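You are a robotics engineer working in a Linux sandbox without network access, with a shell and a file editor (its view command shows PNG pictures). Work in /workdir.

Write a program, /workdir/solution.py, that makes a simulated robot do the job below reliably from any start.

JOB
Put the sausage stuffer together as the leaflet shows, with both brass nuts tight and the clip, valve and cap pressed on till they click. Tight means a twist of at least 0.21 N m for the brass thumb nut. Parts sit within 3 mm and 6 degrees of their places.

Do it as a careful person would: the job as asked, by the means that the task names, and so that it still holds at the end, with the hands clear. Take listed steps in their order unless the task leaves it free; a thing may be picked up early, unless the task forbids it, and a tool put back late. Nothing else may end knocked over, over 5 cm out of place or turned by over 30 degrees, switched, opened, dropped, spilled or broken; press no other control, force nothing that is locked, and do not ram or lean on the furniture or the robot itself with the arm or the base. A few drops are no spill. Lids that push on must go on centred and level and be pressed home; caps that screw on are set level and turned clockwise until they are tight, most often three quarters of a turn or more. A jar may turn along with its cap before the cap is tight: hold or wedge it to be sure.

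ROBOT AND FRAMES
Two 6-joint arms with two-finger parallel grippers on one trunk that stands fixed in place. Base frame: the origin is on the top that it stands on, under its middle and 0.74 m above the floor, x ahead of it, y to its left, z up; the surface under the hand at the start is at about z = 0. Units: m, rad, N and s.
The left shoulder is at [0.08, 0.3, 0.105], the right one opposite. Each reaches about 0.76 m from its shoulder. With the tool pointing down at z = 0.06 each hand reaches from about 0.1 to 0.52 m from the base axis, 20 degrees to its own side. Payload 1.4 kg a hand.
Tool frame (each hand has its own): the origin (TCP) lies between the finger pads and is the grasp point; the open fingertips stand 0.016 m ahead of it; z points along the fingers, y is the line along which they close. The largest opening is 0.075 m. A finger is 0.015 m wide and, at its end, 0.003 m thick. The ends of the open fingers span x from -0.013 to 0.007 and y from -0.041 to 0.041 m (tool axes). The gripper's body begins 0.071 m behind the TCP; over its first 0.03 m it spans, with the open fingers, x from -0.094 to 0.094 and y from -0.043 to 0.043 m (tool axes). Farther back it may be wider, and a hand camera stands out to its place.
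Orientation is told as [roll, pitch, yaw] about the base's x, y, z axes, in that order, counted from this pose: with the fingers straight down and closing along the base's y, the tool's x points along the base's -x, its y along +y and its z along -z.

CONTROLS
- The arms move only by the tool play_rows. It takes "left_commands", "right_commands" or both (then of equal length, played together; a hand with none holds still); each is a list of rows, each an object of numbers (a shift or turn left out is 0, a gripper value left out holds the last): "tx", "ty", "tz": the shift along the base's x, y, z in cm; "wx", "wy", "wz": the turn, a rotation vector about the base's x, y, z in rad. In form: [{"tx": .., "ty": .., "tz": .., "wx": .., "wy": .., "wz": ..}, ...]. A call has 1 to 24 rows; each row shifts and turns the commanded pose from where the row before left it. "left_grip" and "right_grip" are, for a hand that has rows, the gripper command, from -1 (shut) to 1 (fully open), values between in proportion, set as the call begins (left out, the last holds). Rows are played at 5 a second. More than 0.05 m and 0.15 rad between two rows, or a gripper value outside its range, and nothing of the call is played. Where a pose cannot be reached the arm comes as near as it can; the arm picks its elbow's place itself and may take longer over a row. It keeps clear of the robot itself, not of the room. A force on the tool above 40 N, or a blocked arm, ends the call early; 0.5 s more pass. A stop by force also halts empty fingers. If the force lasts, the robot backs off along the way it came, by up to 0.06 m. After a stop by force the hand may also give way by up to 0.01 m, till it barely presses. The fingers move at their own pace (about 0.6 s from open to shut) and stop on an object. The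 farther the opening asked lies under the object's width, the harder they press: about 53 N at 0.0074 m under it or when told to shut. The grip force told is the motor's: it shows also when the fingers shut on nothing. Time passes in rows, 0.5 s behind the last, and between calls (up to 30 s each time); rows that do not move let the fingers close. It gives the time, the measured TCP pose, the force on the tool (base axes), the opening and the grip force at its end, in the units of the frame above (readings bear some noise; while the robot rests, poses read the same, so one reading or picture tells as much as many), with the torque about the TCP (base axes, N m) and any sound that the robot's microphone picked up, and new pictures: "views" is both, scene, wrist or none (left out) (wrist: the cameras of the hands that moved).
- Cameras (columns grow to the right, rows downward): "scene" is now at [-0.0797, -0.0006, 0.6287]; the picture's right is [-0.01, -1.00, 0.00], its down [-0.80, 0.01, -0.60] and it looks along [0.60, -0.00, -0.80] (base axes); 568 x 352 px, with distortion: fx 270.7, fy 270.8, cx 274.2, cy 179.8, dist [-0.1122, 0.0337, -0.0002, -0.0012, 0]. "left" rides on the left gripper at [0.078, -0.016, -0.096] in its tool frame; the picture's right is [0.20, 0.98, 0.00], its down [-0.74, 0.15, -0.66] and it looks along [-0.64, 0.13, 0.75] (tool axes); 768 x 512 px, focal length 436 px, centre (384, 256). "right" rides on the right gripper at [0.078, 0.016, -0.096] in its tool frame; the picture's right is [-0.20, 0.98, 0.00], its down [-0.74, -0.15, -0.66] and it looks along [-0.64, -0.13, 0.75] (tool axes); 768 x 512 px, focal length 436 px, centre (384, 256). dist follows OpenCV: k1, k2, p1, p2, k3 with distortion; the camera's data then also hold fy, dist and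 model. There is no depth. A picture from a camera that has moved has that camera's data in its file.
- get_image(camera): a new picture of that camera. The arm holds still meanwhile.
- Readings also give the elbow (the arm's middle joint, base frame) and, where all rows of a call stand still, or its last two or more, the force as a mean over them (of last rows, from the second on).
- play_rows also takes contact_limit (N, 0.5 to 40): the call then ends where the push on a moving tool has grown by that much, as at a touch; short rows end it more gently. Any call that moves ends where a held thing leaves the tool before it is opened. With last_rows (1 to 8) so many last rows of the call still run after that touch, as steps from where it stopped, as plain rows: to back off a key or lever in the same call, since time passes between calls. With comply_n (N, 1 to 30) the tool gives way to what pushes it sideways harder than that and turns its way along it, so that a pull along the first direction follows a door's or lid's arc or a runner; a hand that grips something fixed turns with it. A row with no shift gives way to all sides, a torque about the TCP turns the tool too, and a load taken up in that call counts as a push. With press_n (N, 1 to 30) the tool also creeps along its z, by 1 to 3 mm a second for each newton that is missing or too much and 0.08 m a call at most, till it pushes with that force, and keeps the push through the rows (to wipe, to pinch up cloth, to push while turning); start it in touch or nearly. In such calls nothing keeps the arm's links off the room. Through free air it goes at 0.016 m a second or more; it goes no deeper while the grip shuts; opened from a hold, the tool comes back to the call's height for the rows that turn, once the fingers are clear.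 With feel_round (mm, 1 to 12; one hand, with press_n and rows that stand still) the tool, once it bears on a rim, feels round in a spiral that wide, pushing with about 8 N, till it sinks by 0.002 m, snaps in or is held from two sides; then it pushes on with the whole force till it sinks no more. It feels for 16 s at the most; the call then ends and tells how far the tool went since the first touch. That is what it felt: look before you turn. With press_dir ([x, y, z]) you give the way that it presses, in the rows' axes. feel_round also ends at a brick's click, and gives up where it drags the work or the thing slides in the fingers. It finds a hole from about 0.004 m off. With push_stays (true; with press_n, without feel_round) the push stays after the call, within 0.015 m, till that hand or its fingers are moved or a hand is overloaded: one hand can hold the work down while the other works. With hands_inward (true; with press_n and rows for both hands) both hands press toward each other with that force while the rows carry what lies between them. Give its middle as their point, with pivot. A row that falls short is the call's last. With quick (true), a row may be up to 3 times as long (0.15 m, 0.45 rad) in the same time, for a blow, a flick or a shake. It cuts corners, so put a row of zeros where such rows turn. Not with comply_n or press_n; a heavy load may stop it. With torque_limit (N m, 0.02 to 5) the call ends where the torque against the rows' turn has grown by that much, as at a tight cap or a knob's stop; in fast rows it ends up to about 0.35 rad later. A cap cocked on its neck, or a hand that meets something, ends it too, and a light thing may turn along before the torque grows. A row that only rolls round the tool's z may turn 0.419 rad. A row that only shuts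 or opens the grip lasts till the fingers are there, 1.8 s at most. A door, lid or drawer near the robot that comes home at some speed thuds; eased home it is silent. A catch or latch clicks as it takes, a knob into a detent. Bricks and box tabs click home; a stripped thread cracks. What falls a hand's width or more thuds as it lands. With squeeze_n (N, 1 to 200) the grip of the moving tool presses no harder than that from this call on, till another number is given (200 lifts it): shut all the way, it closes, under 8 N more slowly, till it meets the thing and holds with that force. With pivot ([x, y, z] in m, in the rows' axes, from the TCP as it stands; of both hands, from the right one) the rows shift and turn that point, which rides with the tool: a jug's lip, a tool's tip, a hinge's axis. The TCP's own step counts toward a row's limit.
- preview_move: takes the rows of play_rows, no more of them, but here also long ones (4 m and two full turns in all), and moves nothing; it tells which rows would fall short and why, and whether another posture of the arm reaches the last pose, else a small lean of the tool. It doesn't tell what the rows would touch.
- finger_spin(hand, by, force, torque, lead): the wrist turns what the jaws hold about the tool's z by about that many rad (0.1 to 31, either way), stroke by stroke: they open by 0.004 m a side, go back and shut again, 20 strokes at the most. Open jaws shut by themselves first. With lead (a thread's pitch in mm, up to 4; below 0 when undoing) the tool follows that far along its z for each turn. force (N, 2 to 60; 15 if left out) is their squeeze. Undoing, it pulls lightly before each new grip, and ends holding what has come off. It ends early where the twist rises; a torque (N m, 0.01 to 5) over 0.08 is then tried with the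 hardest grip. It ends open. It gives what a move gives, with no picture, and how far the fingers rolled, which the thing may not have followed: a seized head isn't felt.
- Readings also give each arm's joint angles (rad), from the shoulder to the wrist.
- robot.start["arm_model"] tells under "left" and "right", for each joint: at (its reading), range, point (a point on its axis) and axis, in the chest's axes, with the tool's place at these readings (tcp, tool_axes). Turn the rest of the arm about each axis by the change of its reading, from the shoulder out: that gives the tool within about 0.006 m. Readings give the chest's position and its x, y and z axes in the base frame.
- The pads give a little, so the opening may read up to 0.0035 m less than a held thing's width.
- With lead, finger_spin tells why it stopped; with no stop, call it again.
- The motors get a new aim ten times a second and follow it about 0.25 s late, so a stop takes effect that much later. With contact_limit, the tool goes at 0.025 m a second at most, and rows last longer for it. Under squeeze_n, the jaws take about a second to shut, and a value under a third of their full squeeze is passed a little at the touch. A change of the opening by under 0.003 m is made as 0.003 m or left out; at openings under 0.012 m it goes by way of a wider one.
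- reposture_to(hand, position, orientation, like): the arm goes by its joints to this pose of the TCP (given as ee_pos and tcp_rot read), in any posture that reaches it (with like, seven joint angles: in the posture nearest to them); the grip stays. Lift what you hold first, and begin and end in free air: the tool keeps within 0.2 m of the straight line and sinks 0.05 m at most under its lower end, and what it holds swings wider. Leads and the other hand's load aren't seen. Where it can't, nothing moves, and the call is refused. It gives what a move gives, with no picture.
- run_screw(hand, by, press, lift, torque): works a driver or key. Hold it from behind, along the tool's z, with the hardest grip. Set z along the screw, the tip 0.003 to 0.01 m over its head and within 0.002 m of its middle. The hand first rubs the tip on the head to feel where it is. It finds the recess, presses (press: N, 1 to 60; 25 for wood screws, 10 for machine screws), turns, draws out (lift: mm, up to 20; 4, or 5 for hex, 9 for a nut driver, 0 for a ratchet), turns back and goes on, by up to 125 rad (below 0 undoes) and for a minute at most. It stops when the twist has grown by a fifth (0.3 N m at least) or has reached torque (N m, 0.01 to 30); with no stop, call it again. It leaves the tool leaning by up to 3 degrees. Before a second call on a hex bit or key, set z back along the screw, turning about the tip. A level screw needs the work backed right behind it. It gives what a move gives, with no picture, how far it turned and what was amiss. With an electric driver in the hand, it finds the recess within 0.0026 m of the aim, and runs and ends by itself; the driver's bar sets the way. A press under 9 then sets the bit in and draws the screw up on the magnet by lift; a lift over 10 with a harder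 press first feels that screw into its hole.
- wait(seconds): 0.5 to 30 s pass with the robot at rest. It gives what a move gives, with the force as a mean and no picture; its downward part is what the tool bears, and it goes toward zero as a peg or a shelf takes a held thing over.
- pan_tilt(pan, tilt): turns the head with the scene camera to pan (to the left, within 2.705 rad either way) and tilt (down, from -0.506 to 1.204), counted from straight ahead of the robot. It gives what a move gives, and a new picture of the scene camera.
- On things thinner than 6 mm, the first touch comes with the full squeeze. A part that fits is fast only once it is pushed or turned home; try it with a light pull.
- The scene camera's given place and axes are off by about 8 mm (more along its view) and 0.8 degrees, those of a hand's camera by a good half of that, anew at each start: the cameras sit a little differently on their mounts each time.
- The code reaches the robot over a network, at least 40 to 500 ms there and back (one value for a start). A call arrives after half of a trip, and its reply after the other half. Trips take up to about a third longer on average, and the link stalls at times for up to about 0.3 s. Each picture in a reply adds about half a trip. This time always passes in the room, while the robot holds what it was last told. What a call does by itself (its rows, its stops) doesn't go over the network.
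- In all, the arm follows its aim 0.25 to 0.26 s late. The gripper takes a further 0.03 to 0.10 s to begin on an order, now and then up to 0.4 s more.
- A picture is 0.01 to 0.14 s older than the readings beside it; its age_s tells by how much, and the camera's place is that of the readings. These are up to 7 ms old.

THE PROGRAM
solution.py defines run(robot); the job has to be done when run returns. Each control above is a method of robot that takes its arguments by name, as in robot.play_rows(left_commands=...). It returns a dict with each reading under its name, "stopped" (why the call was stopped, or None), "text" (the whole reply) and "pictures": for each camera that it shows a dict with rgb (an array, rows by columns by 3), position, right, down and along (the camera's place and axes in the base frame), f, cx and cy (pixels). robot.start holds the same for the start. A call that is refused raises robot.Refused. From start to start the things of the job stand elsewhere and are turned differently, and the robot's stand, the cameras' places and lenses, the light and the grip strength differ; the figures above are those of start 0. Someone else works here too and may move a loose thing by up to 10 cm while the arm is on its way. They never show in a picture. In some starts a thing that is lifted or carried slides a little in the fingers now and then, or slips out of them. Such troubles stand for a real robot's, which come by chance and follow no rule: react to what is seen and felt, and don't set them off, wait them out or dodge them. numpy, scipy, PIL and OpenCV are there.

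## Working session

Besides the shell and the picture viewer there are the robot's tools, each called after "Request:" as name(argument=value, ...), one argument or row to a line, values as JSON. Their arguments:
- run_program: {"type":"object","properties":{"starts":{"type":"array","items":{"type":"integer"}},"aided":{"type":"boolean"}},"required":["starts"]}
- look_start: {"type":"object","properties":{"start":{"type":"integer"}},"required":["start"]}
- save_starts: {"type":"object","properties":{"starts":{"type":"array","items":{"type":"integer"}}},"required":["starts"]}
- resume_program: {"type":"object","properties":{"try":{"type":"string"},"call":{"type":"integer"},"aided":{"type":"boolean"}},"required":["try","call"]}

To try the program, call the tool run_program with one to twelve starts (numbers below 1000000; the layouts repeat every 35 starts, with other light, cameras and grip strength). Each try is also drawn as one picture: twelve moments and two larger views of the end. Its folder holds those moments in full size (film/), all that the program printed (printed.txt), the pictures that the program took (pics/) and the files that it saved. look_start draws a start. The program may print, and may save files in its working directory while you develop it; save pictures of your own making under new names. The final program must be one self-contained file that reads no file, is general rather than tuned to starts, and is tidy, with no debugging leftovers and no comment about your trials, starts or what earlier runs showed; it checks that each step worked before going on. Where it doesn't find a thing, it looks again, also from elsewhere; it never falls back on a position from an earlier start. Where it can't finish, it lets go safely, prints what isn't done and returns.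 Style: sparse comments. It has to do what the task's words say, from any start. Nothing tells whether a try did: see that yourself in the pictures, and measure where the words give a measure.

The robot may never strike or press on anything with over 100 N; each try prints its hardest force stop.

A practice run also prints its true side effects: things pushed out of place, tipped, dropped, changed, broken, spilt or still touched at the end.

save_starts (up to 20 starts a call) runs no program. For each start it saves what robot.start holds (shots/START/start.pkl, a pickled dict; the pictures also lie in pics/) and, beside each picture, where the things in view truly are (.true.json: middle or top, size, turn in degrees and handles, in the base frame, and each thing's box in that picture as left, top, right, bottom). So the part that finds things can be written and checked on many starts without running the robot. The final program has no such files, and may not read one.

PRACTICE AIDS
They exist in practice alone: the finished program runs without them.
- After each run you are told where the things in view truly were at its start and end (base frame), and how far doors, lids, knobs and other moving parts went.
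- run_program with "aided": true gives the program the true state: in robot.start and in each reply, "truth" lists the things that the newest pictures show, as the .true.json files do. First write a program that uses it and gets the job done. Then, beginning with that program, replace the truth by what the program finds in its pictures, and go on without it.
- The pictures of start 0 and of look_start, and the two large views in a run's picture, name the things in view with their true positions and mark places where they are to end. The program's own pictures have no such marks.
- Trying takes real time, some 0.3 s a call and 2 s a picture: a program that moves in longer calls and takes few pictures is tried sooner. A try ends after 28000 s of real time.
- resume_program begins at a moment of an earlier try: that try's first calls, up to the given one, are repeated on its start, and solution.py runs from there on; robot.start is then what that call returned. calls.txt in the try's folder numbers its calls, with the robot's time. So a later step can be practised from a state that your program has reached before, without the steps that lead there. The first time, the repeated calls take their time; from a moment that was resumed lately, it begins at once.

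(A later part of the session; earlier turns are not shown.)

```bash
cd /workdir; cat src/d_arm.py src/e_filter.py
```

```text
# ---------------------------------------------------------------- the arms' geometry

LOW = np.array([-2.583, -1.536, 0.38, -1.536, 0.035, -2.059])
HIGH = np.array([3.019, 2.059, 3.054, 1.536, 3.107, 2.059])
STRETCH = np.array([0, 0, 0.1, 0, 0, 0])
LINKS = np.array([[0.02, 0, 0], [0, 0, 0.264], [-0.06, 0, 0.245], [0, 0, 0.0741], [0, 0, 0], [0.044, 0, 0.1662]])
FULL_OPENING = 0.075
# Cross-sections of a finger: z, back and front x, inner and outer offset from the pad (mm)
FINGER = np.array([(-59, -65.8, 8.9, 2.3, 24.6), (-13.8, -27.4, 8.1, 0, 6.4), (11.5, -9.7, 7.6, 0, 2.2),
                   (14, -3.1, 7.1, -0.5, 1.8)])


def shoulder(side):
    return np.array([0.06, 0.3 * side, 0.105])


def chain(side, q):
    """The joints' points (the last is the TCP), their axes and the tool's pose."""
    turns = (rz(-side * q[..., 0]), ry(q[..., 1]), ry(q[..., 2]), ry(q[..., 3]),
             rx(-side * (q[..., 4] - np.pi / 2)), rz(-side * q[..., 5]))
    R, points, axes = np.eye(3), [shoulder(side) + 0 * q[..., :1]], []
    for turn, link, axis in zip(turns, LINKS, (-side * EZ, EY, EY, EY, -side * EX, -side * EZ)):
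        R = R @ turn
        axes.append(R @ axis)
        points.append(points[-1] + R @ link)
    return np.stack(points, -2), np.stack(axes, -2), pose(points[-1], R)


def forward(side, q):
    return chain(side, q)[2]


def inverse(side, T):
    """Joint angles for tool poses; out of reach, the elbow lies beyond its limits."""
    w = T[..., :3, 3] - T[..., :3, :3] @ LINKS[5] - shoulder(side)
    heading = np.arctan2(w[..., 1], w[..., 0])
    M = rz(-heading) @ T[..., :3, :3]
    pitch = np.arctan2(M[..., 0, 2], M[..., 2, 2]) % (2 * np.pi)
    u = norm(w[..., :2]) - LINKS[0, 0] - LINKS[3, 2] * np.sin(pitch)
    v = w[..., 2] - LINKS[3, 2] * np.cos(pitch)
    upper, fore = norm(LINKS[1:3])
    cosine = (u * u + v * v - upper ** 2 - fore ** 2) / (2 * upper * fore)
    bend = np.arccos(np.clip(cosine, -1, 1)) - np.sqrt(2 * np.maximum(cosine - 1, 0))
    lift = np.arctan2(u, v) - np.arctan2(fore * np.sin(bend), upper + fore * cosine)
    elbow = bend + np.arctan2(-LINKS[2, 0], LINKS[2, 2])
    return np.stack([-side * heading, lift, elbow, pitch - lift - elbow,
                     np.pi / 2 + side * np.arcsin(np.clip(M[..., 1, 2], -1, 1)),
                     -side * np.arctan2(M[..., 1, 0], M[..., 1, 1])], -1)


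def gravity_torques(points, axes):
    middles = (points[1:6] + points[2:7]) / 2
    moments = np.cross(middles[None] - points[:6, None], -9.81 * EZ) * np.array([1.47, 0.98, 0.47, 0.4, 0.6])[:, None]
    return (np.einsum('jkc,jc->jk', moments, axes) * np.triu(np.ones((6, 5)), -1)).sum(1)


def finger_lofts(opening, sections=FINGER):
    lofts = []
    for s in (-1, 1):
        pad = opening / MM / 2
        rings = [[(front, s * (pad + inner), z), (front, s * (pad + outer), z),
                  (back, s * (pad + 0.4 * inner + 0.6 * outer), z), (back, s * (pad + inner), z)][::s]
                 for z, back, front, inner, outer in sections]
        lofts.append((BLACK, np.array(rings + [[np.mean(rings[-1], 0)] * 4])))
    return lofts


HAND_BODY = [(BLACK, box(-70, 10, -62, 62, -77, -54)), (BLACK, box(-94, -15, -43, 43, -101, -71)),
             (BLACK, lathe([(0, -200), (32, -200), (32, -77), (0, -77)], at=(-44, 0, 0), n=12))]


@functools.lru_cache(200)
def hand_mesh(opening_mm):
    return Mesh(finger_lofts(opening_mm * MM) + HAND_BODY)


@functools.lru_cache(200)
def hand_balls(opening_mm):
    """Balls (centre, radius) that cover a hand and its camera; they are finest at the fingertips."""
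    sections = np.r_[FINGER[:2], [(10, -13, 7.5, 0, 3.2), (16, -8, 7, 0, 3)]]
    fingers = Mesh(finger_lofts(opening_mm * MM, sections))
    fine, coarse = fingers.surface(3.5 * MM)[0], fingers.surface(9 * MM)[0]
    groups = [(fine[fine[:, 2] > -0.012], 0), (coarse[coarse[:, 2] <= -0.012], 2 * MM),
              (Mesh(HAND_BODY).surface(20 * MM)[0], 7 * MM),
              ([(x, y, -0.1) for x in (0.02, 0.05, 0.078) for y in (-0.016, 0.016)], 20 * MM)]
    return np.concatenate([np.c_[p, np.full(len(p), r)] for p, r in groups])


def link_balls(side, q):
    points = chain(side, q)[0]
    forearm = points[..., 2, :] + (rz(-side * q[..., 0]) @ ry(q[..., 1] + q[..., 2]))[..., 0] * LINKS[2, 0]
    spans = ((points[..., 1, :], points[..., 2, :], 0.05), (forearm, points[..., 3, :], 0.042),
             (points[..., 3, :], points[..., 4, :], 0.042))
    return np.stack([np.concatenate([a + (b - a) * t, r + 0 * a[..., :1]], -1)
                     for a, b, r in spans for t in np.linspace(0, 1, 6)], -2)


def guard_gap(side, q, hand, links):
    """How far the balls of a hand and its arm are from the bases, the upper arm and the mast, which the robot guards."""
    def from_rod(balls, a, b, radius):
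        offsets, along = balls[..., :3] - a, b - a
        share = np.clip((offsets * along).sum(-1, keepdims=True) / norm(along)[..., None] ** 2, 0, 1)
        return (norm(offsets - share * along) - balls[..., 3]).min(-1) - radius

    both, points = np.concatenate([hand, links], -2), chain(side, q)[0][..., None, :]
    return np.min([from_rod(hand, shoulder(side) - 0.2 * EZ, shoulder(side) - 0.06 * EZ, 0.08),
                   from_rod(both, shoulder(-side) - 0.2 * EZ, shoulder(-side) - 0.06 * EZ, 0.08),
                   from_rod(hand, points[..., 1, :, :], points[..., 2, :, :], 0.051),
                   from_rod(both, -0.013 * EX, -0.013 * EX + EZ, 0.037)], 0)


def placed_balls(T, balls):
    centres = balls[:, :3] @ np.swapaxes(T[..., :3, :3], -1, -2) + T[..., None, :3, 3]
    return np.concatenate([centres, np.broadcast_to(balls[:, 3:], centres[..., :1].shape)], -1)


# ---------------------------------------------------------------- what is believed about the world

STATES = 190


class Guess:
    """A pose, with the derivative of its twist by the errors that the filter tracks."""

    def __init__(self, T, J=None):
        self.T, self.J = T, np.zeros((6, STATES)) if J is None else J

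    def __matmul__(self, other):
        other = other if isinstance(other, Guess) else Guess(other)
        return Guess(self.T @ other.T, adjoint(inv(other.T)) @ self.J + other.J)

    def inverse(self):
        return Guess(inv(self.T), -adjoint(self.T) @ self.J)


class Filter:
    """One Kalman filter over the arms' calibration and all poses."""

    def __init__(self):
        self.P, self.members, self.used = np.zeros((STATES, STATES)), [], 0

    def enrol(self, member, covariance):
        member.slot = slice(self.used, self.used + len(covariance))
        self.P[member.slot, member.slot] = covariance
        self.members.append(member)
        self.used = member.slot.stop

    def covariance(self, guess):
        return guess.J @ self.P @ guess.J.T

    def remap(self, slot, rows, noise):
        F = np.eye(STATES)
        F[slot] = rows
        self.P = F @ self.P @ F.T
        self.P[slot, slot] += noise

    def absorb(self, guess, information, pull):
        """Takes in a measurement of a guess's twist, given in information form."""
        cross = self.P @ guess.J.T
        gain = cross @ inv(np.eye(6) + information @ guess.J @ cross)
        self.P -= gain @ information @ cross.T
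        self.P = (self.P + self.P.T) / 2
        step = gain @ pull
        for member in self.members:
            member.correct(step[member.slot])

    def tie(self, guess, T, covariance):
        information = inv(covariance)
        self.absorb(guess, information, information @ twist_between(guess.T, T))


class Node:
    """An uncertain pose relative to a parent, or to the base frame."""

    def __init__(self, belief, T, covariance, parent=None):
        self.belief, self.local, self.parent = belief, T, parent
        belief.enrol(self, covariance)

    def correct(self, step):
        self.local = self.local @ nudge(step)

    def guess(self):
        own = Guess(self.local)
        own.J[:, self.slot] = np.eye(6)
        return self.parent.guess() @ own if self.parent else own

    @property
    def T(self):
        return self.parent.T @ self.local if self.parent else self.local

    def loosen(self, covariance):
        self.belief.P[self.slot, self.slot] += covariance

    def put(self, guess, covariance, parent=None):
        relative = parent.guess().inverse() @ guess if parent else guess
        self.belief.remap(self.slot, relative.J, covariance)
        self.local, self.parent = relative.T, parent

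    def rides_on(self, other):
        return self is other or (isinstance(self.parent, Node) and self.parent.rides_on(other)) or self.parent is other


class Calibration:
    """How an arm's true tool pose differs from its readings."""

    OFFSET, PLAY, SAG, BACKLASH, BUILD = slice(0, 6), slice(6, 12), slice(12, 18), slice(18, 24), slice(24, 36)
    PLAY_SIGMA = np.array([0.06, 0.07, 0.09, 0.12, 0.12, 0.15]) * DEG

    def __init__(self, belief, side, q):
        self.belief, self.side, self.q, self.slack, self.cached = belief, side, q, np.zeros(6), None
        self.values = np.r_[np.zeros(12), 0, 0.05, 0.3, 0.15, 0, 0, 0.08, 0.05, 0.03, 0.02, 0.07, 0.08, np.zeros(12)]
        self.values *= DEG
        belief.enrol(self, np.diag(np.r_[
            np.array([0.6, 0.6, 1.5, 2.2, 2.2, 2.2]) * DEG, self.PLAY_SIGMA,
            np.array([0, 0.05, 0.3, 0.25, 0.3, 0, 0.04, 0.04, 0.04, 0.04, 0.04, 0.04]) * DEG,
            np.array([3, 3, 2, 1.5, 1.5, 1.5, 1.5, 1.5]) * MM, np.array([0.3, 0.3, 0.4, 0.4]) * DEG] ** 2))

    def correct(self, step):
        self.values += step
        self.cached = None

    def slack_at(self, q):
        return np.clip(self.slack + (q - self.q) / (0.1 * DEG), -1, 1)

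    def moved_to(self, q):
        self.shake(np.exp(-abs(q - self.q) / 0.3 - norm(q - self.q) / 1.5))
        self.slack, self.q = self.slack_at(q), q

    def shake(self, kept):
        """Forgets part of the joints' play, which changes as they move or take a load."""
        slot = slice(self.slot.start + self.PLAY.start, self.slot.start + self.PLAY.stop)
        kept = np.broadcast_to(kept, 6)
        self.belief.remap(slot, np.eye(STATES)[slot] * kept[:, None], np.diag(self.PLAY_SIGMA ** 2 * (1 - kept ** 2)))
        self.values[self.PLAY] *= kept
        self.cached = None

    def bend(self):
        """Allows for the joints giving way while the tool bears on something."""
        slot = slice(self.slot.start + self.PLAY.start, self.slot.start + self.PLAY.stop)
        self.belief.P[slot, slot] += np.diag((2 * self.PLAY_SIGMA) ** 2)

    def evaluate(self, q):
        x, slack = self.values, self.slack_at(q)
        load = gravity_torques(*chain(self.side, q)[:2])
        points, axes, T = chain(self.side, q + x[self.OFFSET] + x[self.PLAY] + x[self.SAG] * load
                                - x[self.BACKLASH] * slack)
        shifts = [EX, EY, EZ, *unit(np.diff(points[1:4], axis=0)), *T[:3, :3].T]
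        hinges = [*zip(points, axes), (points[0], EX), (points[0], EY), (points[5], T[:3, 0]), (points[5], T[:3, 1])]
        twists = adjoint(inv(T)) @ np.array([np.r_[np.cross(p, a), a] for p, a in hinges]
                                            + [np.r_[d, 0, 0, 0] for d in shifts]).T
        joints, build = twists[:, :6], np.c_[twists[:, 10:], twists[:, 6:10]]
        guess = Guess(T @ nudge(build @ x[self.BUILD]))
        guess.J[:, self.slot] = np.c_[joints, joints, joints * load, -joints * slack, build]
        return guess

    def guess(self):
        self.cached = self.cached or self.evaluate(self.q)
        return self.cached

    @property
    def T(self):
        return self.guess().T

    def reading_for(self, T):
        wanted, q = inverse(self.side, T), self.q
        for _ in range(4):
            q = q + wanted - inverse(self.side, self.evaluate(q).T)
        return q

    def room(self, q):
        """How far true joint angles are from the nearest limit."""
        q = q - self.values[self.OFFSET]
        return np.minimum(q - LOW - STRETCH, HIGH - q).min(-1)
```

```bash
cd /workdir; cat src/f_vision.py
```

```text
# ---------------------------------------------------------------- pictures

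# Each material's mean and deviation in (red - green, green - blue, brightness), as logarithms relative to the table
PALETTE = {RED: ((0.7, -0.11, -0.15), (0.12, 0.05, 0.3)), STEEL: ((-0.14, -0.14, 0.2), (0.05, 0.05, 0.4)),
           MEAT: ((0.24, -0.12, 0), (0.11, 0.04, 0.33)), WHITE: ((-0.18, -0.165, 0.58), (0.035, 0.04, 0.3)),
           BLUE: ((-0.42, -0.55, -0.12), (0.18, 0.15, 0.3)), BRASS: ((0.11, 0.75, -0.3), (0.09, 0.22, 0.42)),
           BLACK: ((-0.11, -0.13, -0.75), (0.07, 0.08, 0.28)), WOOD: ((0.02, 0.13, 0.38), (0.04, 0.06, 0.22)),
           PAPER: ((-0.17, -0.15, 0.4), (0.04, 0.045, 0.3)), TABLE: ((0.01, 0.01, -0.1), (0.04, 0.045, 0.27))}
TABLE_TONE = np.log([113, 87, 64])
BINS, PAD = 8, 70


def tint(tones):
    red, green, blue = np.moveaxis(tones, -1, 0)
    return np.stack([red - green, green - blue, (red + green + blue) / 3], -1)


class Picture:
    def __init__(self, data, table_tone=None):
        self.rgb = np.ascontiguousarray(data['rgb'], np.uint8)
        u, _, vt = np.linalg.svd(np.array([data['right'], data['down'], data['along']]).T)
        self.told = pose(data['position'], u @ vt)
        self.size = np.array(self.rgb.shape[1::-1])
        self.f, self.c = data['f'], np.array([data['cx'], data['cy']]) - 0.5
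        self.valid, self.coarseness = np.ones(self.rgb.shape[:2], np.uint8), 1
        if data.get('dist') is not None:
            K = np.array([[self.f, 0, self.c[0]], [0, data.get('fy', self.f), self.c[1]], [0, 0, 1]])
            self.f, self.size, self.coarseness = self.f * 2, np.array([1300, 800]), 2
            self.c = (self.size - 1) / 2
            ideal = np.array([[self.f, 0, self.c[0]], [0, self.f, self.c[1]], [0, 0, 1]])
            maps = cv2.initUndistortRectifyMap(K, np.asarray(data['dist'], float), None, ideal,
                                               tuple(self.size), cv2.CV_32FC1)
            self.rgb = cv2.remap(self.rgb, *maps, cv2.INTER_CUBIC, borderMode=cv2.BORDER_REPLICATE)
            self.valid = cv2.remap(self.valid, *maps, cv2.INTER_NEAREST)
        self.valid[:4] = self.valid[-4:] = self.valid[:, :4] = self.valid[:, -4:] = 0
        self.smooth = cv2.GaussianBlur(self.rgb.astype(np.float32), (0, 0), 0.7)
        self.tones = np.log(self.smooth + 10)
        self.table_tone = self.find_table_tone() if table_tone is None else table_tone

    def find_table_tone(self):
        ground = np.stack(np.meshgrid(np.linspace(0.05, 0.58, 120), np.linspace(-0.45, 0.45, 200), 0), -1)
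        pixels = self.project(apply(inv(self.told), ground.reshape(-1, 3)))
        tones, tone = self.at(self.tones, pixels[self.contains(pixels)]), TABLE_TONE
        for width in (0.15, 0.1, 0.07, 0.05, 0.05, 0.05):
            weight = np.exp(-((tint(tones - tone) / (width, width, 6 * width)) ** 2).sum(1) / 2) + 1e-9
            tone = weight @ tones / weight.sum() if len(tones) else tone
        return tone

    def project(self, points):
        return points[..., :2] / np.maximum(points[..., 2:], 1e-3) * self.f + self.c

    def rays(self, pixels):
        pixels = np.asarray(pixels, float)
        return np.concatenate([(pixels - self.c) / self.f, np.ones_like(pixels[..., :1])], -1)

    def at(self, image, pixels):
        index = np.clip(np.round(pixels), 0, self.size - 1).astype(int)
        return image[index[..., 1], index[..., 0]]

    def contains(self, pixels):
        return self.at(self.valid, pixels) > 0

    def pixel_motion(self, T, points):
        """Pixels that points of a body move by, for each component of the body's twist."""
        p = apply(T, points)
        z = np.maximum(p[:, 2], 0.02)[:, None, None]
        g = self.f / z * (T[:2, :3] - p[:, :2, None] / z * T[2, :3])
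        return np.concatenate([g, np.cross(points[:, None], g)], -1)

    def discs(self, centres, radii):
        mask, ahead = np.zeros(self.size[::-1] // 2, np.uint8), centres[:, 2] > radii
        for centre, radius in zip(centres[ahead], radii[ahead]):
            size = self.f * radius * norm(centre) / centre[2] ** 2
            cv2.circle(mask, np.round(self.project(centre) / 2).astype(int).tolist(), int(size / 2) + 1, 1, -1)
        return mask > 0

    def silhouette(self, mesh, T, colours=None):
        mask = np.zeros(self.size[::-1] // 2, np.uint8)
        corners = apply(T, mesh.quads if colours is None else mesh.quads[np.isin(mesh.colours, colours)])
        corners = corners[(corners[..., 2] > 0.01).all(1)]
        for quad in np.round(self.project(corners) / 2 - 0.25).astype(np.int32):
            cv2.fillConvexPoly(mask, quad, 1)
        return cv2.dilate(mask, np.ones((3, 3))) > 0

    def half_size_index(self, points):
        x, y = np.moveaxis(np.clip(self.project(points) // 2, 0, self.size // 2 - 1).astype(int), -1, 0)
        return y, x

    def material_at(self, material, points):
        return self.materials[(material, *self.half_size_index(points))]

    def blank(self, mask):
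        """Stops the colours under a half-size mask from speaking for anything."""
        self.cues[BINS:, PAD:-PAD, PAD:-PAD][:, mask] = 0.1

    def materials(self):
        """For each material, how well each pixel's colour speaks for it; at half size."""
        colour = tint(cv2.resize(self.tones, tuple(self.size // 2), interpolation=cv2.INTER_AREA) - self.table_tone)
        odds = np.array([(1 + (((colour - mean) / width) ** 2).sum(-1) / 6) ** -4.5 / np.prod(width)
                         for mean, width in (PALETTE[k] for k in range(HOLE))], np.float32)
        odds[TABLE] *= 4
        pale = odds[[STEEL, WHITE, PAPER]].max(0)
        rivals = odds.sum(0) - odds[[STEEL, WHITE, PAPER]].sum(0) + pale + 1
        odds[STEEL] = pale
        odds[[WHITE, PAPER]] *= 2
        return np.minimum(odds / rivals, 1)

    def cues(self):
        """Half-size, padded maps of steps in tone by their direction, then those of the materials."""
        gx, gy = (cv2.Sobel(self.tones, -1, *order) / 8 for order in ((1, 0), (0, 1)))
        xx, xy, yy = ((a * b).sum(2) for a, b in ((gx, gx), (gx, gy), (gy, gy)))
        maps = []
        for angle in np.arange(BINS) * 2 * np.pi / BINS:
            g = np.maximum(1.5 * ((xx - yy) * np.float32(np.cos(angle)) + 2 * xy * np.float32(np.sin(angle)))
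                           - 0.5 * (xx + yy), 0)
            g = cv2.dilate(g / (g + 0.002), np.ones((3, 3)))
            maps.append(cv2.GaussianBlur(cv2.resize(g, tuple(self.size // 2), interpolation=cv2.INTER_AREA), (0, 0), 0.8))
        return np.pad(np.r_[maps, self.materials], ((0, 0), (PAD, PAD), (PAD, PAD)), constant_values=0.3)


def hidden(points, blockers, slack=1.5 * MM):
    """Which points in a camera's frame lie behind one of the (mesh, pose) blockers."""
    behind = np.zeros(len(points), bool)
    for mesh, T in blockers:
        behind |= mesh.first_hit(T, points / points[:, 2:]) < points[:, 2] - slack
    return behind


class Edges:
    """Sample points on the lines that one body shows in a picture."""

    def __init__(self, picture, mesh, T, blockers, anywhere=False):
        spacing = np.clip(picture.f * mesh.radius / max(norm(apply(T, mesh.centre)), 0.05) / 20, 2, 7)
        index = mesh.outline(inv(T)[:3, 3])
        ends = apply(T, mesh.ends[index])
        length = np.minimum(norm(np.diff(picture.project(ends), axis=1)[:, 0]), 1200)
        count = np.where((ends[..., 2] > 0.02).all(1), np.maximum(np.round(length / spacing), 1), 0).astype(int)
        k = np.repeat(np.arange(len(index)), count)
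        t = (np.arange(len(k)) - np.repeat(np.cumsum(count) - count, count) + 0.5) / count[k]
        p = ends[k, 0] + (ends[k, 1] - ends[k, 0]) * t[:, None]
        keep = picture.contains(picture.project(p)) | anywhere
        k, p = k[keep], p[keep]
        normal = unit(np.cross(ends[k, 0], ends[k, 1])[:, :2])
        aside = np.c_[normal, np.zeros(len(p))] * p[:, 2:] / picture.f
        behind_itself = hidden(np.r_[p + 0.4 * aside, p - 0.4 * aside], [(mesh, T)]).reshape(2, -1).all(0)
        keep = ~behind_itself & ~hidden(np.r_[p + 2.5 * aside, p - 2.5 * aside], blockers).reshape(2, -1).any(0)
        self.points, self.normal, self.pixels = apply(inv(T), p[keep]), normal[keep], picture.project(p[keep])
        self.length = (length[k] / count[k])[keep]
        self.length /= self.crowding(spacing)

    def crowding(self, spacing):
        """How many lines run through each sample, so that coinciding ones count once."""
        i, j = cKDTree(self.pixels).query_pairs(2.5 * spacing, output_type='ndarray').T
        i, j = np.r_[i, j], np.r_[j, i]
        d = self.pixels[i] - self.pixels[j]
        nearness = np.exp(-((d / spacing) ** 2).sum(1) / 2 - ((d * self.normal[i]).sum(1) / 1.2) ** 2 / 2)
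        total = self.length + np.bincount(i, nearness * self.length[j], len(self.length))
        return np.maximum(total / (2.5 * spacing), 1)

    def search(self, picture, reach):
        """Finds the strongest steps in tone along each sample's normal."""
        along = self.normal[:, ::-1] * [1, -1]
        s = np.arange(-reach - 1.5, reach + 1.6, 0.5)
        across = self.pixels[:, None] + s[:, None] * self.normal[:, None]
        tones = sum(cv2.remap(picture.smooth, (across + o * along[:, None]).astype(np.float32), None, cv2.INTER_LINEAR,
                              borderMode=cv2.BORDER_REPLICATE) for o in (-1.5, 0, 1.5)) / 3
        slope = tones[:, 2:] - tones[:, :-2]
        grey = slope.mean(2, keepdims=True)
        g = np.sqrt(grey[..., 0] ** 2 + 2.0 * ((slope - grey) ** 2).sum(2))
        left, mid, right = g[:, :-2], g[:, 1:-1], g[:, 2:]
        peak = np.where((mid > left) & (mid >= right), mid, 0) / (tones[:, 2:-2].mean(2) + 25)
        best = np.argsort(-peak, 1)[:, :4]
        left, mid, right, self.strength = (np.take_along_axis(v, best, 1) for v in (left, mid, right, peak))
        offset = s[2:-2][best] + 0.25 * (left - right) / np.minimum(left - 2 * mid + right, -1e-9) * (self.strength > 0)
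        self.found = offset + (self.pixels * self.normal).sum(1)[:, None]

    def residuals(self, picture, T, scale):
        """Distance of each sample to its likeliest step, and how far to trust it."""
        r = self.found - (picture.project(apply(T, self.points)) * self.normal).sum(1)[:, None]
        trust = self.strength ** 2 / (self.strength ** 2 + 0.03 ** 2) / (1 + (r / scale) ** 2) ** 2
        best = np.argmax(trust * np.sqrt(self.strength), 1)[:, None]
        return np.take_along_axis(r, best, 1)[:, 0], np.take_along_axis(trust, best, 1)[:, 0]


def showing_patches(picture, shape, T, blockers):
    """Surface points in view, with their material and the pixels that each covers."""
    points, normals, colours = shape.patches
    p = apply(T, points)
    facing = -(normals @ T[:3, :3].T * unit(p)).sum(1)
    k = np.flatnonzero((facing > 0.15) & (colours != HOLE) & (p[:, 2] > 0.02) & picture.contains(picture.project(p)))
    k = k[~hidden(p[k], [(shape.mesh, T), *blockers])]
    return points[k], colours[k], facing[k] * (picture.f * shape.mesh.radius / 12 / p[k, 2]) ** 2


def even_draw(weights, count):
    return np.searchsorted(np.cumsum(weights), (np.arange(count) + 0.5) / count * weights.sum())


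class Template:
    """A body's edges and colours as a list of lookups in a picture's cue maps."""

    def __init__(self, picture, shape, T, blockers, count=120):
        edges = Edges(picture, shape.mesh, T, blockers)
        patches, colours, areas = showing_patches(picture, shape, T, blockers)
        self.usable = edges.length.sum() > 25 and len(patches) > 3
        if self.usable:
            e, c = even_draw(edges.length, count), even_draw(areas * np.where(colours == STEEL, 0.3, 1), count // 2)
            bins = np.round(np.arctan2(edges.normal[e, 1], edges.normal[e, 0]) / np.pi * BINS).astype(int) % BINS
            self.points, self.maps = np.r_[edges.points[e], patches[c]], np.r_[bins, BINS + colours[c]]

    def scores(self, picture, T, reach):
        """The match at each shift by two pixels, up to reach such steps either way."""
        spots = np.round(picture.project(apply(T, self.points)) / 2 - 0.25).astype(int) + PAD - reach
        spots = np.clip(spots, 0, picture.size // 2 + 2 * PAD - 2 * reach - 1)
        return sum(picture.cues[m, y:y + 2 * reach + 1, x:x + 2 * reach + 1]
                   for m, (x, y) in zip(self.maps, spots)) / len(spots)


class Sighting:
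    """A body's pose in a camera's frame, fitted to its edges from a first guess and under a prior."""

    def __init__(self, picture, shape, prior, covariance, blockers, start, reach):
        self.T, self.merit = start, -1.0
        self.support = self.colour = self.length = self.surprise = self.latitude = 0.0
        firmness = inv(covariance + spread(0.02, 0.02))
        for reach in [r for r in (10, 6) if r <= reach] + [3.5, 2.5]:
            edges = Edges(picture, shape.mesh, self.T, blockers)
            if edges.length.sum() < 25:
                return
            edges.search(picture, reach)
            for _ in range(4):
                r, trust = edges.residuals(picture, self.T, 0.4 * reach)
                J = np.einsum('ni,nij->nj', edges.normal, picture.pixel_motion(self.T, edges.points))
                J[:, 5] *= not shape.round
                weighted = J.T * trust * edges.length / 4
                information, pull = weighted @ J, weighted @ r
                error = twist_between(prior, self.T)
                self.T = self.T @ nudge(np.linalg.solve(information + firmness, pull - firmness @ error))
        self.edges, self.length = edges, edges.length.sum()
        self.support = trust @ edges.length / self.length
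        self.surprise = error @ firmness @ error
        damping = inv(np.eye(6) + information @ self.model_error(picture, shape, edges))
        self.information, self.pull = damping @ information, damping @ (pull + information @ error)
        patches, colours, areas = showing_patches(picture, shape, self.T, blockers)
        if len(patches):
            areas = areas * np.where(colours == STEEL, 0.3, 1)
            self.colour = picture.material_at(colours, apply(self.T, patches)) @ areas / areas.sum()
        self.merit = self.support + 0.3 * self.colour - 0.004 * self.surprise

    @property
    def evidence(self):
        return self.length * (self.support + 0.2 * self.colour - 0.3) - 0.5 * self.surprise

    def model_error(self, picture, shape, edges):
        """What no number of edge samples averages out; blur mostly falsifies the distance, most of all a rod's."""
        middle = edges.points.mean(0)
        sight = middle - inv(self.T)[:3, 3]
        pixel, size = norm(sight) / picture.f, max(norm(edges.points - middle).mean(), 3 * MM)
        bias = shape.glare + 0.2 * pixel
        error = np.diag(np.r_[[0.4 * shape.glare + 0.2 * pixel] * 3, [bias / size] * 3] ** 2)
        error[:3, :3] += np.outer(sight, sight) * (bias / size) ** 2
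        girth = shape.corners[:, 0].max()
        if shape.mesh.radius > 5 * girth:
            for twist in (np.r_[sight, 0, 0, 0], np.r_[0, 0, 0, np.cross(sight, EZ)] / (2 * size)):
                error += np.outer(twist, twist) * (bias / girth) ** 2
        lever = adjoint(pose(middle))
        return lever @ error @ lever.T


def sight(picture, shape, prior, covariance, blockers):
    """Searches a picture for a body within the uncertainty of its pose; None if it is out of view."""
    template = Template(picture, shape, prior, blockers)
    if not template.usable:
        return None
    motion = picture.pixel_motion(prior, template.points)
    if shape.round:
        motion[..., 5] = 0

    def blur(C):
        return np.sqrt(np.einsum('nij,jk,nik->n', motion, C, motion).mean())

    starts, width = [prior], blur(covariance)
    if width > 2.5:
        shift = motion.mean(0)
        shift_covariance = shift @ covariance @ shift.T + np.eye(2)
        gain = covariance @ shift.T @ inv(shift_covariance)
        rest = covariance - gain @ shift @ covariance
        reach = int(min(1.7 * np.sqrt(np.linalg.eigvalsh(shift_covariance)[1]) + 2, PAD - 5))
        shifts = 2.0 * np.stack(np.meshgrid(*[np.arange(-reach, reach + 1)] * 2), -1)
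        penalty = 0.004 * np.einsum('yxi,ij,yxj->yx', shifts, inv(shift_covariance), shifts)
        rng, found, seeds, scale = np.random.default_rng(0), [], np.zeros((1, 6)), 1
        while not found or scale * blur(rest) > 1.5:
            draws = rng.multivariate_normal(np.zeros(6), rest, int(min(2 * blur(rest) ** 2 + 1, 80)), 'ignore')
            draws[0] = 0
            for draw in scale * draws + np.resize(seeds, draws.shape):
                draw[5] *= not shape.round
                scores = template.scores(picture, prior @ nudge(draw), reach) - penalty
                found.append((scores.max(), draw, gain @ shifts.reshape(-1, 2)[scores.argmax()]))
            found.sort(key=lambda item: -item[0])
            seeds, scale = np.array([draw for _, draw, _ in found[:5]]), scale / 2
        starts = [prior @ nudge(draw + twist) for _, draw, twist in found[:3]]
    reach = 10 if width > 12 else 6 if width > 1.2 else 0
    best = max((Sighting(picture, shape, prior, covariance, blockers, start, reach) for start in starts),
               key=lambda seen: seen.merit)
    best.latitude = np.clip((width - 4) / 10, 0, 1)
    return best
```

```bash
cd /workdir; cat src/g_motion.py src/h_world.py
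```

```text
# ---------------------------------------------------------------- moving an arm

TOOL_DOWN = np.diag([-1.0, 1, -1])
ROW_KEYS = ('tx', 'ty', 'tz', 'wx', 'wy', 'wz')
JOINT_WEIGHT = np.array([1.0, 1.0, 0.8, 0.5, 0.45, 0.3])
# By how much each joint trails its aim, how much that varies, and how far a load pulls it off (rad)
FRICTION = np.array([1.0, 2.0, 3.0, 8.5, 5.5, 7.0]) * 1e-3
SCATTER = np.array([1.0, 2.5, 3.0, 3.5, 2.5, 3.0]) * 1e-3
DROOP = np.array([1, 6, 10, 30, 20, 10]) * 1e-3
STIFFNESS = np.array([250, 300, 300, 30, 22, 12])


class Trouble(Exception):
    pass


class Missing(Trouble):
    def __init__(self, body):
        super().__init__(f'the {body.kind} is not where it was')
        self.body = body


def within_limits(q):
    if np.maximum(LOW - q, q - HIGH).max() > 0.12:
        raise Trouble('a pose is out of reach')
    return np.clip(q, LOW + 0.005, HIGH - 0.005)


class Arm:
    """Drives one soft arm so that its true tool, as calibrated, follows poses in the base frame."""

    def __init__(self, world, name, start):
        self.world, self.name, self.side = world, name, 1 if name == 'left' else -1
        self.calibration = Calibration(world.belief, self.side, inverse(self.side, self.told_pose(start)))
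        self.read(start)
        self.told_mount = inv(self.told_pose(start)) @ Picture(start['pictures'][name]).told
        self.camera = Node(world.belief, self.told_mount, spread(4.5, 0.3), self.calibration)
        self.aim, self.bias, self.doubt = self.q, np.zeros(6), SCATTER ** 2
        self.held, self.grasped, self.held_width, self.table_tone = None, None, 0, None
        self.barred, self.crowded = [], []

    def told_pose(self, reply):
        roll, pitch, yaw = reply[self.name + '_tcp_rot']
        return pose(reply[self.name + '_ee_pos'], rz(yaw) @ ry(pitch) @ rx(roll) @ TOOL_DOWN)

    def moved_to(self, told):
        self.calibration.moved_to(inverse(self.side, told))

    def read(self, reply):
        self.moved_to(self.told_pose(reply))
        self.width, self.joints = reply[self.name + '_width'], reply[self.name + '_joint angles']
        self.force, self.torque = (np.array(reply[f'{self.name}_ft_{key}']) for key in ('force', 'torque'))

    @property
    def q(self):
        return self.calibration.q

    @property
    def T(self):
        return self.calibration.T

    @property
    def angles(self):
        return inverse(self.side, self.T)

    @property
    def gap_mm(self):
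        return round(self.width / MM)

    @property
    def load(self):
        return apply(self.held.local, self.held.shape.cloud) if self.held else None

    @property
    def empty(self):
        return self.width < min(0.45 * self.held_width, 4 * MM)

    def play(self, aims, **options):
        """Sends joint aims as rows; gives the reason if the robot stopped early."""
        poses = [forward(self.side, self.aim)]
        for q in aims:
            poses += line(poses[-1], forward(self.side, q), 0.048, 0.145)
        for k in range(0, len(poses) - 1, 24):
            reply = self.world.call('play_rows', **self.rows(poses[k:k + 25]), **options)
            stopped = reply['stopped'] or ('a row fell short' if 'out of reach' in reply['text'] else None)
            if stopped:
                self.relax()
                return stopped
        self.aim = aims[-1]
        return None

    def rows(self, poses):
        steps = [np.r_[100 * (B[:3, 3] - A[:3, 3]), rotvec(B[:3, :3] @ A[:3, :3].T)] for A, B in zip(poses, poses[1:])]
        return {self.name + '_commands': [dict(zip(ROW_KEYS, step.round(5).tolist())) for step in steps]}

    def allowed(self, poses):
        """Asks the robot's guard against self-collision about a way, and remembers the posture that it bars."""
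        poses = np.array(poses)[np.unique(np.linspace(len(poses) - 1, 0, 24).round().astype(int))]
        aims = within_limits(np.array([self.aim] + [self.calibration.reading_for(T) + self.bias for T in poses]))
        verdict = self.world.call('preview_move', **self.rows(forward(self.side, aims)))['text']
        short = re.search(r'\(row (\d+)', verdict)
        if short:
            note('barred', self.name, verdict[:200])
            postures = self.crowded if 'other arm' in verdict else self.barred
            postures.append(inverse(self.side, poses[int(short[1]) - 1]))
        return not short

    def command(self, aim):
        """Sets the aim outright; rows only add to what the robot was last told."""
        self.aim = np.clip(aim, LOW + 0.005, HIGH - 0.005)
        T = forward(self.side, self.aim)
        R = T[:3, :3] @ TOOL_DOWN
        angles = np.arctan2(R[2, 1], R[2, 2]), -np.arcsin(R[2, 0]), np.arctan2(R[1, 0], R[0, 0])
        try:
            self.world.call('reposture_to', hand=self.name, position=T[:3, 3].tolist(),
                            orientation=np.array(angles).tolist(), like=self.joints)
        except Trouble as trouble:
            note('RELAX', trouble)
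            self.doubt = self.doubt + DROOP ** 2

    def relax(self):
        """Puts the aim, which a stop leaves unknown, where the arm is."""
        self.command(self.q + self.bias)

    def follow(self, poses, **options):
        return self.steer([self.calibration.reading_for(T) for T in poses], **options)

    def cruise(self, path, **options):
        """Follows a long way and sets the aim anew near its end, as the robot's sum of the rows drifts."""
        if len(path) > 6:
            start, stopped = self.q, self.follow(path[:-3], rest=0, free=False, **options)
            if stopped:
                return stopped
            self.command(self.aim)
            self.doubt, path = self.doubt + (DROOP * min(norm(self.q - start), 0.5)) ** 2, path[-3:]
        return self.follow(path, **options)

    def steer(self, readings, rest=2, wait=0, free=True, **options):
        """Moves through free air, leading each joint by its friction and learning its lasting error."""
        aims, start, last = [], self.q, self.q
        lead = np.clip(self.aim - self.q - self.bias, -FRICTION, FRICTION)
        for q in readings:
            lead = lead + (FRICTION * np.sign(q - last) - lead) * np.minimum(abs(q - last) / 0.001, 1)
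            aims.append(within_limits(q + self.bias + lead))
            last = q
        stopped = self.play([self.aim] * wait + aims + aims[-1:] * rest, **options)
        if free and not stopped:
            self.doubt = self.doubt + (0.35 * SCATTER) ** 2 + (DROOP * min(norm(self.q - start), 0.5)) ** 2
            gain = self.doubt / (self.doubt + SCATTER ** 2 + FRICTION ** 2 * (abs(self.q - start) < SCATTER))
            self.bias += gain * (self.aim - self.q - lead - self.bias)
            self.doubt *= 1 - gain
        return stopped

    def glide(self, goal, step=0.012, **options):
        return self.follow(line(self.T, goal, step), **options)

    def retreat(self, goal, step=0.006, **options):
        """Glides toward a pose as far as the joints allow."""
        way = line(self.T, goal, step)
        room = self.calibration.room(inverse(self.side, np.array(way)))
        count = np.argmax(np.r_[room < min(self.calibration.room(self.angles), -0.03), True])
        return self.follow(way[:count], **options) if count else None

    def miss(self, goal, point):
        return apply(goal, point) - apply(self.T, point)

    def settle(self, goal, point=np.zeros(3), within=0.7 * MM, tries=4, **options):
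        for _ in range(tries):
            if norm(self.miss(goal, point)) < within and norm(twist_between(self.T, goal)[3:]) < 0.8 * DEG:
                break
            if self.glide(goal, **options):
                break

    def lean(self, base, force, point):
        """Offsets the aim so that the joints' springs push a point of the tool with a force, and no other way."""
        points, axes, T = chain(self.side, self.q)
        aim = base + np.cross(axes, apply(T, point) - points[:6]) @ force / STIFFNESS
        return self.play([np.clip(q, LOW + 0.005, HIGH - 0.005) for q in ((self.aim + aim) / 2, aim, aim, aim)])

    def jaws(self, opening, squeeze=200):
        return {'squeeze_n': squeeze, self.name + '_grip': 2 * min(opening / FULL_OPENING, 1) - 1}

    def grip(self, opening, squeeze=200):
        self.play([self.aim], **self.jaws(opening, squeeze))

    def sliding(self, shift, turn):
        """The covariance of the held part's twist if it slides and swings between the pads."""
        lever = adjoint(pose(self.grasped, inv(self.held.local)[:3, :3]))
        return lever @ spread((shift, 0.1, shift), (0.2 * turn, turn, 0.2 * turn)) @ lever.T

    def changed_load(self):
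        self.calibration.shake(0.7)
        self.doubt = self.doubt + DROOP ** 2


# ---------------------------------------------------------------- the scene

KINDS = ('frame', 'leaflet', 'board', 'barrel', 'yoke', 'piston', 'crank', 'pan', 'horn', 'clip', 'rod', 'cap',
         'nut', 'nut', 'valve')
LEAST_SUPPORT = dict(rod=0.3, barrel=0.38, pan=0.38, crank=0.38, nut=0.38, leaflet=0.35)
LEAST_COLOUR = dict(rod=0, barrel=0.05, pan=0, crank=0.1)
FAR = 0.06
RIVAL_SLACK, RIVAL_MARGIN = ((3, 3, 0.3), (0.4, 0.4, 8)), 28
CRUISING_FLOOR, CLUTTER_HEIGHT, TALL_HEIGHT, GROUND_CELL = 0.035, 0.032, 0.28, 0.01
GROUND = np.stack(np.meshgrid(np.arange(0, 80), np.arange(-75, 76), 0, indexing='ij'), -1)[:, :, 0] * GROUND_CELL
PARKED = np.array([-0.5, -0.35, 1.2, 1.2, 1.57, 0])


def loaded_hand(opening, load):
    balls = hand_balls(round(opening / MM))
    return balls if load is None else np.r_[balls, np.c_[load, np.full(len(load), 1.5 * MM)]]


def ground_value(grid, points):
    cells = np.clip(np.round((points[..., :2] - GROUND[0, 0, :2]) / GROUND_CELL), 0, np.array(grid.shape) - 1).astype(int)
    return grid[cells[..., 0], cells[..., 1]]


def upright_spread(T, shape, shift, turn):
    """A twist covariance from deviations along and about the base's axes, at a body's middle."""
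    A = adjoint(inv(T) @ pose(apply(T, shape.mesh.centre)))
    return A @ spread(shift, turn) @ A.T


class Body(Node):
    def __init__(self, belief, kind):
        super().__init__(belief, np.eye(4), spread(1, 1))
        self.kind, self.shape, self.known, self.fitted = kind, shapes()[kind], False, False
        self.origin, self.step, self.inspections, self.locked = None, None, 0, False
        self.rivals, self.sights, self.ghosts, self.glimpses = [], [], [], []

    @property
    def middle(self):
        return apply(self.T, self.shape.mesh.centre)

    def upright_spread(self, shift, turn):
        return upright_spread(self.T, self.shape, shift, turn)

    def shows_in(self, seen, share=1.0):
        least = share * LEAST_SUPPORT.get(self.kind, 0.42) + 0.13 * seen.latitude
        return (seen.support >= least and seen.surprise < 28 * share ** 4
                and (self.parent is not None or seen.support > 0.6 or seen.colour >= LEAST_COLOUR.get(self.kind, 0.2)))

    @property
    def doubtful(self):
        """Whether it has yet to be reviewed from another side, or might lie in another way."""
        twice = any(a @ b < np.cos(20 * DEG) for a, b in itertools.combinations(self.sights, 2))
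        return self.kind != 'leaflet' and self.parent is None and (bool(self.rivals) or not twice)

    def covers(self, spot):
        return self.kind != 'board' and norm((apply(self.T, self.shape.cloud) - spot)[:, :2]).min() < 0.015

    def lose(self):
        self.put(self.guess(), 0)
        self.known, self.rivals, self.sights, self.glimpses, self.inspections = False, [], [], [], 0

    def set_down(self, T, shift, turn):
        self.put(Guess(T), 0)
        self.loosen(self.upright_spread(shift, turn))
        self.known = True


class World:
    def __init__(self, robot):
        self.robot, self.belief, self.step, self.daring = robot, Filter(), None, 0
        self.arms = [Arm(self, name, robot.start) for name in ('left', 'right')]
        self.head = Node(self.belief, Picture(robot.start['pictures']['scene']).told, spread(8, 0.8))
        self.bodies = [Body(self.belief, kind) for kind in KINDS]
        self.relief, self.paper = np.zeros(GROUND.shape[:2]), np.zeros(GROUND.shape[:2], bool)
        self.unseen, self.clutter = np.ones_like(self.relief), np.ones_like(self.relief)
        self.parts = [body for body in self.bodies if body.kind not in ('leaflet', 'board')]
        self.mishaps, self.searched = [], []

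    def __getitem__(self, kind):
        return self.bodies[KINDS.index(kind)]

    @property
    def known(self):
        return [body for body in self.bodies if body.known]

    def riders(self, body):
        return [other for other in self.known if other is not body and other.rides_on(body)]

    @property
    def floor(self):
        """How high the hands keep on their ways: above all that has not been found."""
        heights = [body.shape.corners[:, 2].max() + 0.02 for body in self.bodies
                   if not body.known and body.kind != 'leaflet']
        return max([CRUISING_FLOOR, *heights])

    def other(self, arm):
        return self.arms[arm is self.arms[0]]

    def call(self, control, **arguments):
        try:
            reply = getattr(self.robot, control)(**arguments)
        except self.robot.Refused as refusal:
            raise Trouble(f'{control} was refused: {refusal}')
        if 'time_s' in reply:
            for arm in self.arms:
                arm.read(reply)
        if self.step and re.search('heard:.*(click|snap)', reply['text']):
            self.step.clicked = self.step.clicks and self.step.tried
        return reply

    def blockers(self, camera, *but):
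        """The meshes that may hide things from a camera, posed in its frame."""
        items = [(hand_mesh(arm.gap_mm), arm.T) for arm in self.arms]
        items += [(body.shape.mesh, body.T) for body in self.known if body not in but]
        view = inv(camera)
        return [(mesh, view @ T) for mesh, T in items]

    def find_mount(self, arm, data):
        """Finds where a hand's camera sits, from the fingers that it shows."""
        picture = Picture(data)
        arm.table_tone = picture.table_tone
        fingers = Shape(finger_lofts(arm.width, np.r_[[0.7 * FINGER[0] + 0.3 * FINGER[1]], FINGER[1:]]))
        guess = arm.camera.guess().inverse() @ arm.calibration.guess()
        seen = sight(picture, fingers, guess.T, self.belief.covariance(guess), [])
        if seen and seen.support > 0.3:
            self.belief.absorb(guess, seen.information, seen.pull)

    def picture(self, arm):
        picture = Picture(self.call('get_image', camera=arm.name)['pictures'][arm.name], arm.table_tone)
        arm.moved_to(picture.told @ inv(arm.told_mount))
        if not arm.held:
            picture.blank(picture.silhouette(hand_mesh(arm.gap_mm), inv(arm.camera.local)))
        return picture

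    def sight(self, picture, camera, body, shift=np.eye(4), slack=0):
        guess = camera.guess().inverse() @ body.guess() @ shift
        return sight(picture, body.shape, guess.T, self.belief.covariance(guess) + slack, self.blockers(camera.T, body))

    def upsets(self, body):
        """The ways in which a body may have moved unnoticed, each as a shift and a covariance."""
        still = np.eye(4)
        for arm in self.arms:
            if body is arm.held:
                slides = [(pose(-drop * MM * body.T[2, :3]), body.upright_spread(0.5, 1) + arm.sliding(2, 5))
                          for drop in (-10, -5, 5, 10, 15, 21)]
                return [(still, body.upright_spread(3, 8)), *slides,
                        (still, body.upright_spread(1, 3) + arm.sliding(12, 20))]
        if body.parent is None:
            return [(still, body.upright_spread((6, 6, 0.3), (0.5, 0.5, 6)))]
        return [] if body.locked else [(still, body.upright_spread(3, 4))]

    def measure(self, picture, camera, body, in_focus):
        """Fits a body in a picture and takes the result in. Gives whether it was seen."""
        seen, upset = self.sight(picture, camera, body), None
        if seen is None or 0 < seen.length < (40 if in_focus else 120):
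            return False
        there, held = body.shows_in(seen), isinstance(body.parent, Calibration)
        if in_focus and (not there or held and seen.support < 0.6):
            there = there or body.shows_in(seen, 0.8)
            bar = seen.merit + (0.05 if not (there and held) else 0.25 if body.kind == 'rod' else 0.16)
            size = picture.f * body.shape.mesh.radius / norm(body.middle - camera.T[:3, 3])
            ample = max(min(2.5 * size, 250), 0.7 * seen.length)
            for way in self.upsets(body):
                other = self.sight(picture, camera, body, *way)
                if other and other.length > ample and body.shows_in(other) and other.merit > bar:
                    seen, upset, bar, there = other, way, other.merit + 0.01, True
        note('      saw' if there else '      MISSED', body.kind, seen, bool(upset), in_focus)
        if upset:
            body.put(body.guess() @ upset[0], upset[1], body.parent)
        if there:
            self.belief.absorb(camera.guess().inverse() @ body.guess(), seen.information, seen.pull)
        return there

    def reconsider(self, picture, camera, body):
        """Weighs the rival ways in which a body may lie and drops the worst. Gives whether another has won."""
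        guess, blockers, ways = camera.guess().inverse() @ body.guess(), self.blockers(camera.T, body), []
        for lead, relative in [(0, np.eye(4)), *body.rivals]:
            prior = guess @ relative
            covariance = self.belief.covariance(prior) + upright_spread(body.T @ relative, body.shape, *RIVAL_SLACK)
            seen = (len(body.rivals) < 5 and sight(picture, body.shape, prior.T, covariance, blockers)
                    or Sighting(picture, body.shape, prior.T, covariance, blockers, prior.T, 10))
            ways.append((lead + seen.evidence, relative, seen))
        own, kept = ways[0], []
        for way in sorted(ways, key=lambda way: -way[0]):
            if all(body.shape.angle_between(way[2].T, other[2].T) > 12 * DEG for other in kept):
                kept.append(own if body.shape.angle_between(way[2].T, own[2].T) < 12 * DEG else way)
        top, relative, seen = kept[0]
        if camera is self.head:
            kept = [(max(score, top - RIVAL_MARGIN / 2), T, fit) for score, T, fit in kept]
        elif not body.shows_in(seen):
            return False
        body.rivals = [(score - top, inv(relative) @ T) for score, T, _ in kept[1:] if score > top - RIVAL_MARGIN]
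        note('rivals', body.kind, 'switched' * (seen is not own[2]), [int(way[0] - top) for way in kept[1:4]], len(body.rivals))
        if seen is not own[2]:
            body.put(body.guess() @ relative, 0)
            body.loosen(body.upright_spread(*RIVAL_SLACK))
        return seen is not own[2]

    def vacated(self, picture, camera, body):
        """Whether bare table shows where a loose body should be."""
        guess = camera.guess().inverse() @ body.guess()
        if body.parent or body.kind == 'rod' or np.trace(self.belief.covariance(guess)[:3, :3]) > body.shape.mesh.radius ** 2 / 3:
            return False
        points, colours, areas = showing_patches(picture, body.shape, guess.T, self.blockers(camera.T, body))
        areas = areas * (colours == body.shape.key)
        bare = picture.material_at(TABLE, apply(guess.T, points))
        return (areas.sum() > 50 and len(points) > 0.12 * len(body.shape.patches[0])
                and bare @ areas > (0.45 if body.kind in ('frame', 'board') else 0.75) * areas.sum())

    def lose(self, body):
        note('LOST', body.kind)
        if not body.known:
            return
        if body.doubtful:
            body.ghosts.append(body.middle)
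        self.unseen = np.maximum(self.unseen, 0.03 + np.exp(-(norm(GROUND - body.middle) / 0.15) ** 2))
        self.searched = [item for item in self.searched if norm(item[0] - body.middle) > 0.15]
        body.lose()

    def look(self, arm, *focus):
        """Takes a picture, updates all that it shows and gives the bodies that were found."""
        self.latest = picture = self.picture(arm)
        for held in (a.held for a in self.arms if a.held):
            held.loosen(spread(0.2, (0.25, 0.25, 1.5 if held.kind == 'piston' else 0.25)))
        found = set()
        for body in sorted(self.known, key=lambda body: (body.kind == 'leaflet', bool(body.rivals), body.kind == 'board')):
            if body.kind == 'leaflet' and not found:
                break
            there = self.measure(picture, arm.camera, body, body in focus)
            if body.rivals and self.reconsider(picture, arm.camera, body):
                there = self.measure(picture, arm.camera, body, body in focus)
            if there:
                found.add(body)
        for body in self.known:
            twins = [other for other in self.known if other.kind == body.kind and other is not body
                     and norm(other.middle - body.middle) < 0.012 and body.parent is None]
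            if twins or body not in found and self.vacated(picture, arm.camera, body):
                self.lose(body)
        return found

    def altitude(self, tools, opening, load=None):
        """How far a hand and its load are above the table and its clutter."""
        balls = placed_balls(tools, loaded_hand(opening, load))
        return (balls[..., 2] - balls[..., 3] - ground_value(self.relief, balls)).min(-1)

    def clearance(self, arm, tools, opening, load=None, ignore=(), others=None, taper=0.0, berth=0.03):
        """The least gap that an arm, its hand and its load leave at each tool pose; wide gaps count as FAR.

        With a taper, gaps count for less the farther they are from the fingertips, as a turn of the tool uses them up.
        """
        if len(tools) > 60:
            return np.concatenate([self.clearance(arm, batch, opening, load, ignore, others, taper, berth)
                                   for batch in np.array_split(tools, len(tools) // 50 + 1)])
        angles, hand = inverse(arm.side, tools), loaded_hand(opening, load)
        balls = np.concatenate([placed_balls(tools, hand), link_balls(arm.side, angles)[:, 2:]], 1)
        weights = 1 / (1 + taper * np.clip(np.r_[norm(hand[:, :3]), np.ones(16)] - 0.02, 0, 0.1))
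        centres, radii = np.ascontiguousarray(np.moveaxis(balls[..., :3], -1, 0)), balls[..., 3]
        lows, highs = centres - radii, centres + radii
        coarse = np.flatnonzero((hand[:, 3] > 5 * MM) | (np.arange(len(hand)) % 8 == 0))
        guard = guard_gap(arm.side, angles, balls[:, coarse], balls[:, -12:]) + 0.012
        gap = np.min([np.full(len(tools), FAR), (lows[2] * weights).min(1), np.maximum(0.22 * guard, guard - 0.021),
                      *(0.2 * norm((angles - q) * JOINT_WEIGHT) - 0.02 for q in arm.barred + arm.crowded)], 0)

        def near(points, margin):
            low, high = points.min(0)[:, None] - margin, points.max(0)[:, None] + margin
            rows = np.flatnonzero(((bounds[1] > low) & (bounds[0] < high)).all(0))
            i, j = np.nonzero(((highs[:, rows] > low[..., None]) & (lows[:, rows] < high[..., None])).all(0))
            return rows[i], j

        bounds, other = (lows.min(2), highs.max(2)), self.other(arm)
        others = np.array([other.T] if others is None else others)
        for theirs in (link_balls(other.side, inverse(other.side, others)).reshape(-1, 4),
                       placed_balls(others, hand_balls(other.gap_mm)).reshape(-1, 4)):
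            i, j = near(theirs[:, :3], theirs[:, 3].max() + berth + 0.025)
            d, k = cKDTree(theirs[:, :3]).query(centres[:, i, j].T, distance_upper_bound=0.12 + berth)
            np.minimum.at(gap, i, d - radii[i, j] - np.r_[theirs[:, 3], 0][k] - berth)
        for body in self.bodies:
            if body.known and body not in ignore and body.parent is not arm.calibration:
                T = body.T
                i, j = near(apply(T, body.shape.corners), 0.025)
                if len(i):
                    d = body.shape.distance(apply(inv(T), centres[:, i, j].T)) - radii[i, j]
                    np.minimum.at(gap, i, (d - (0.004 if body.kind == 'leaflet' else 0)) * weights[j])
        return gap
```

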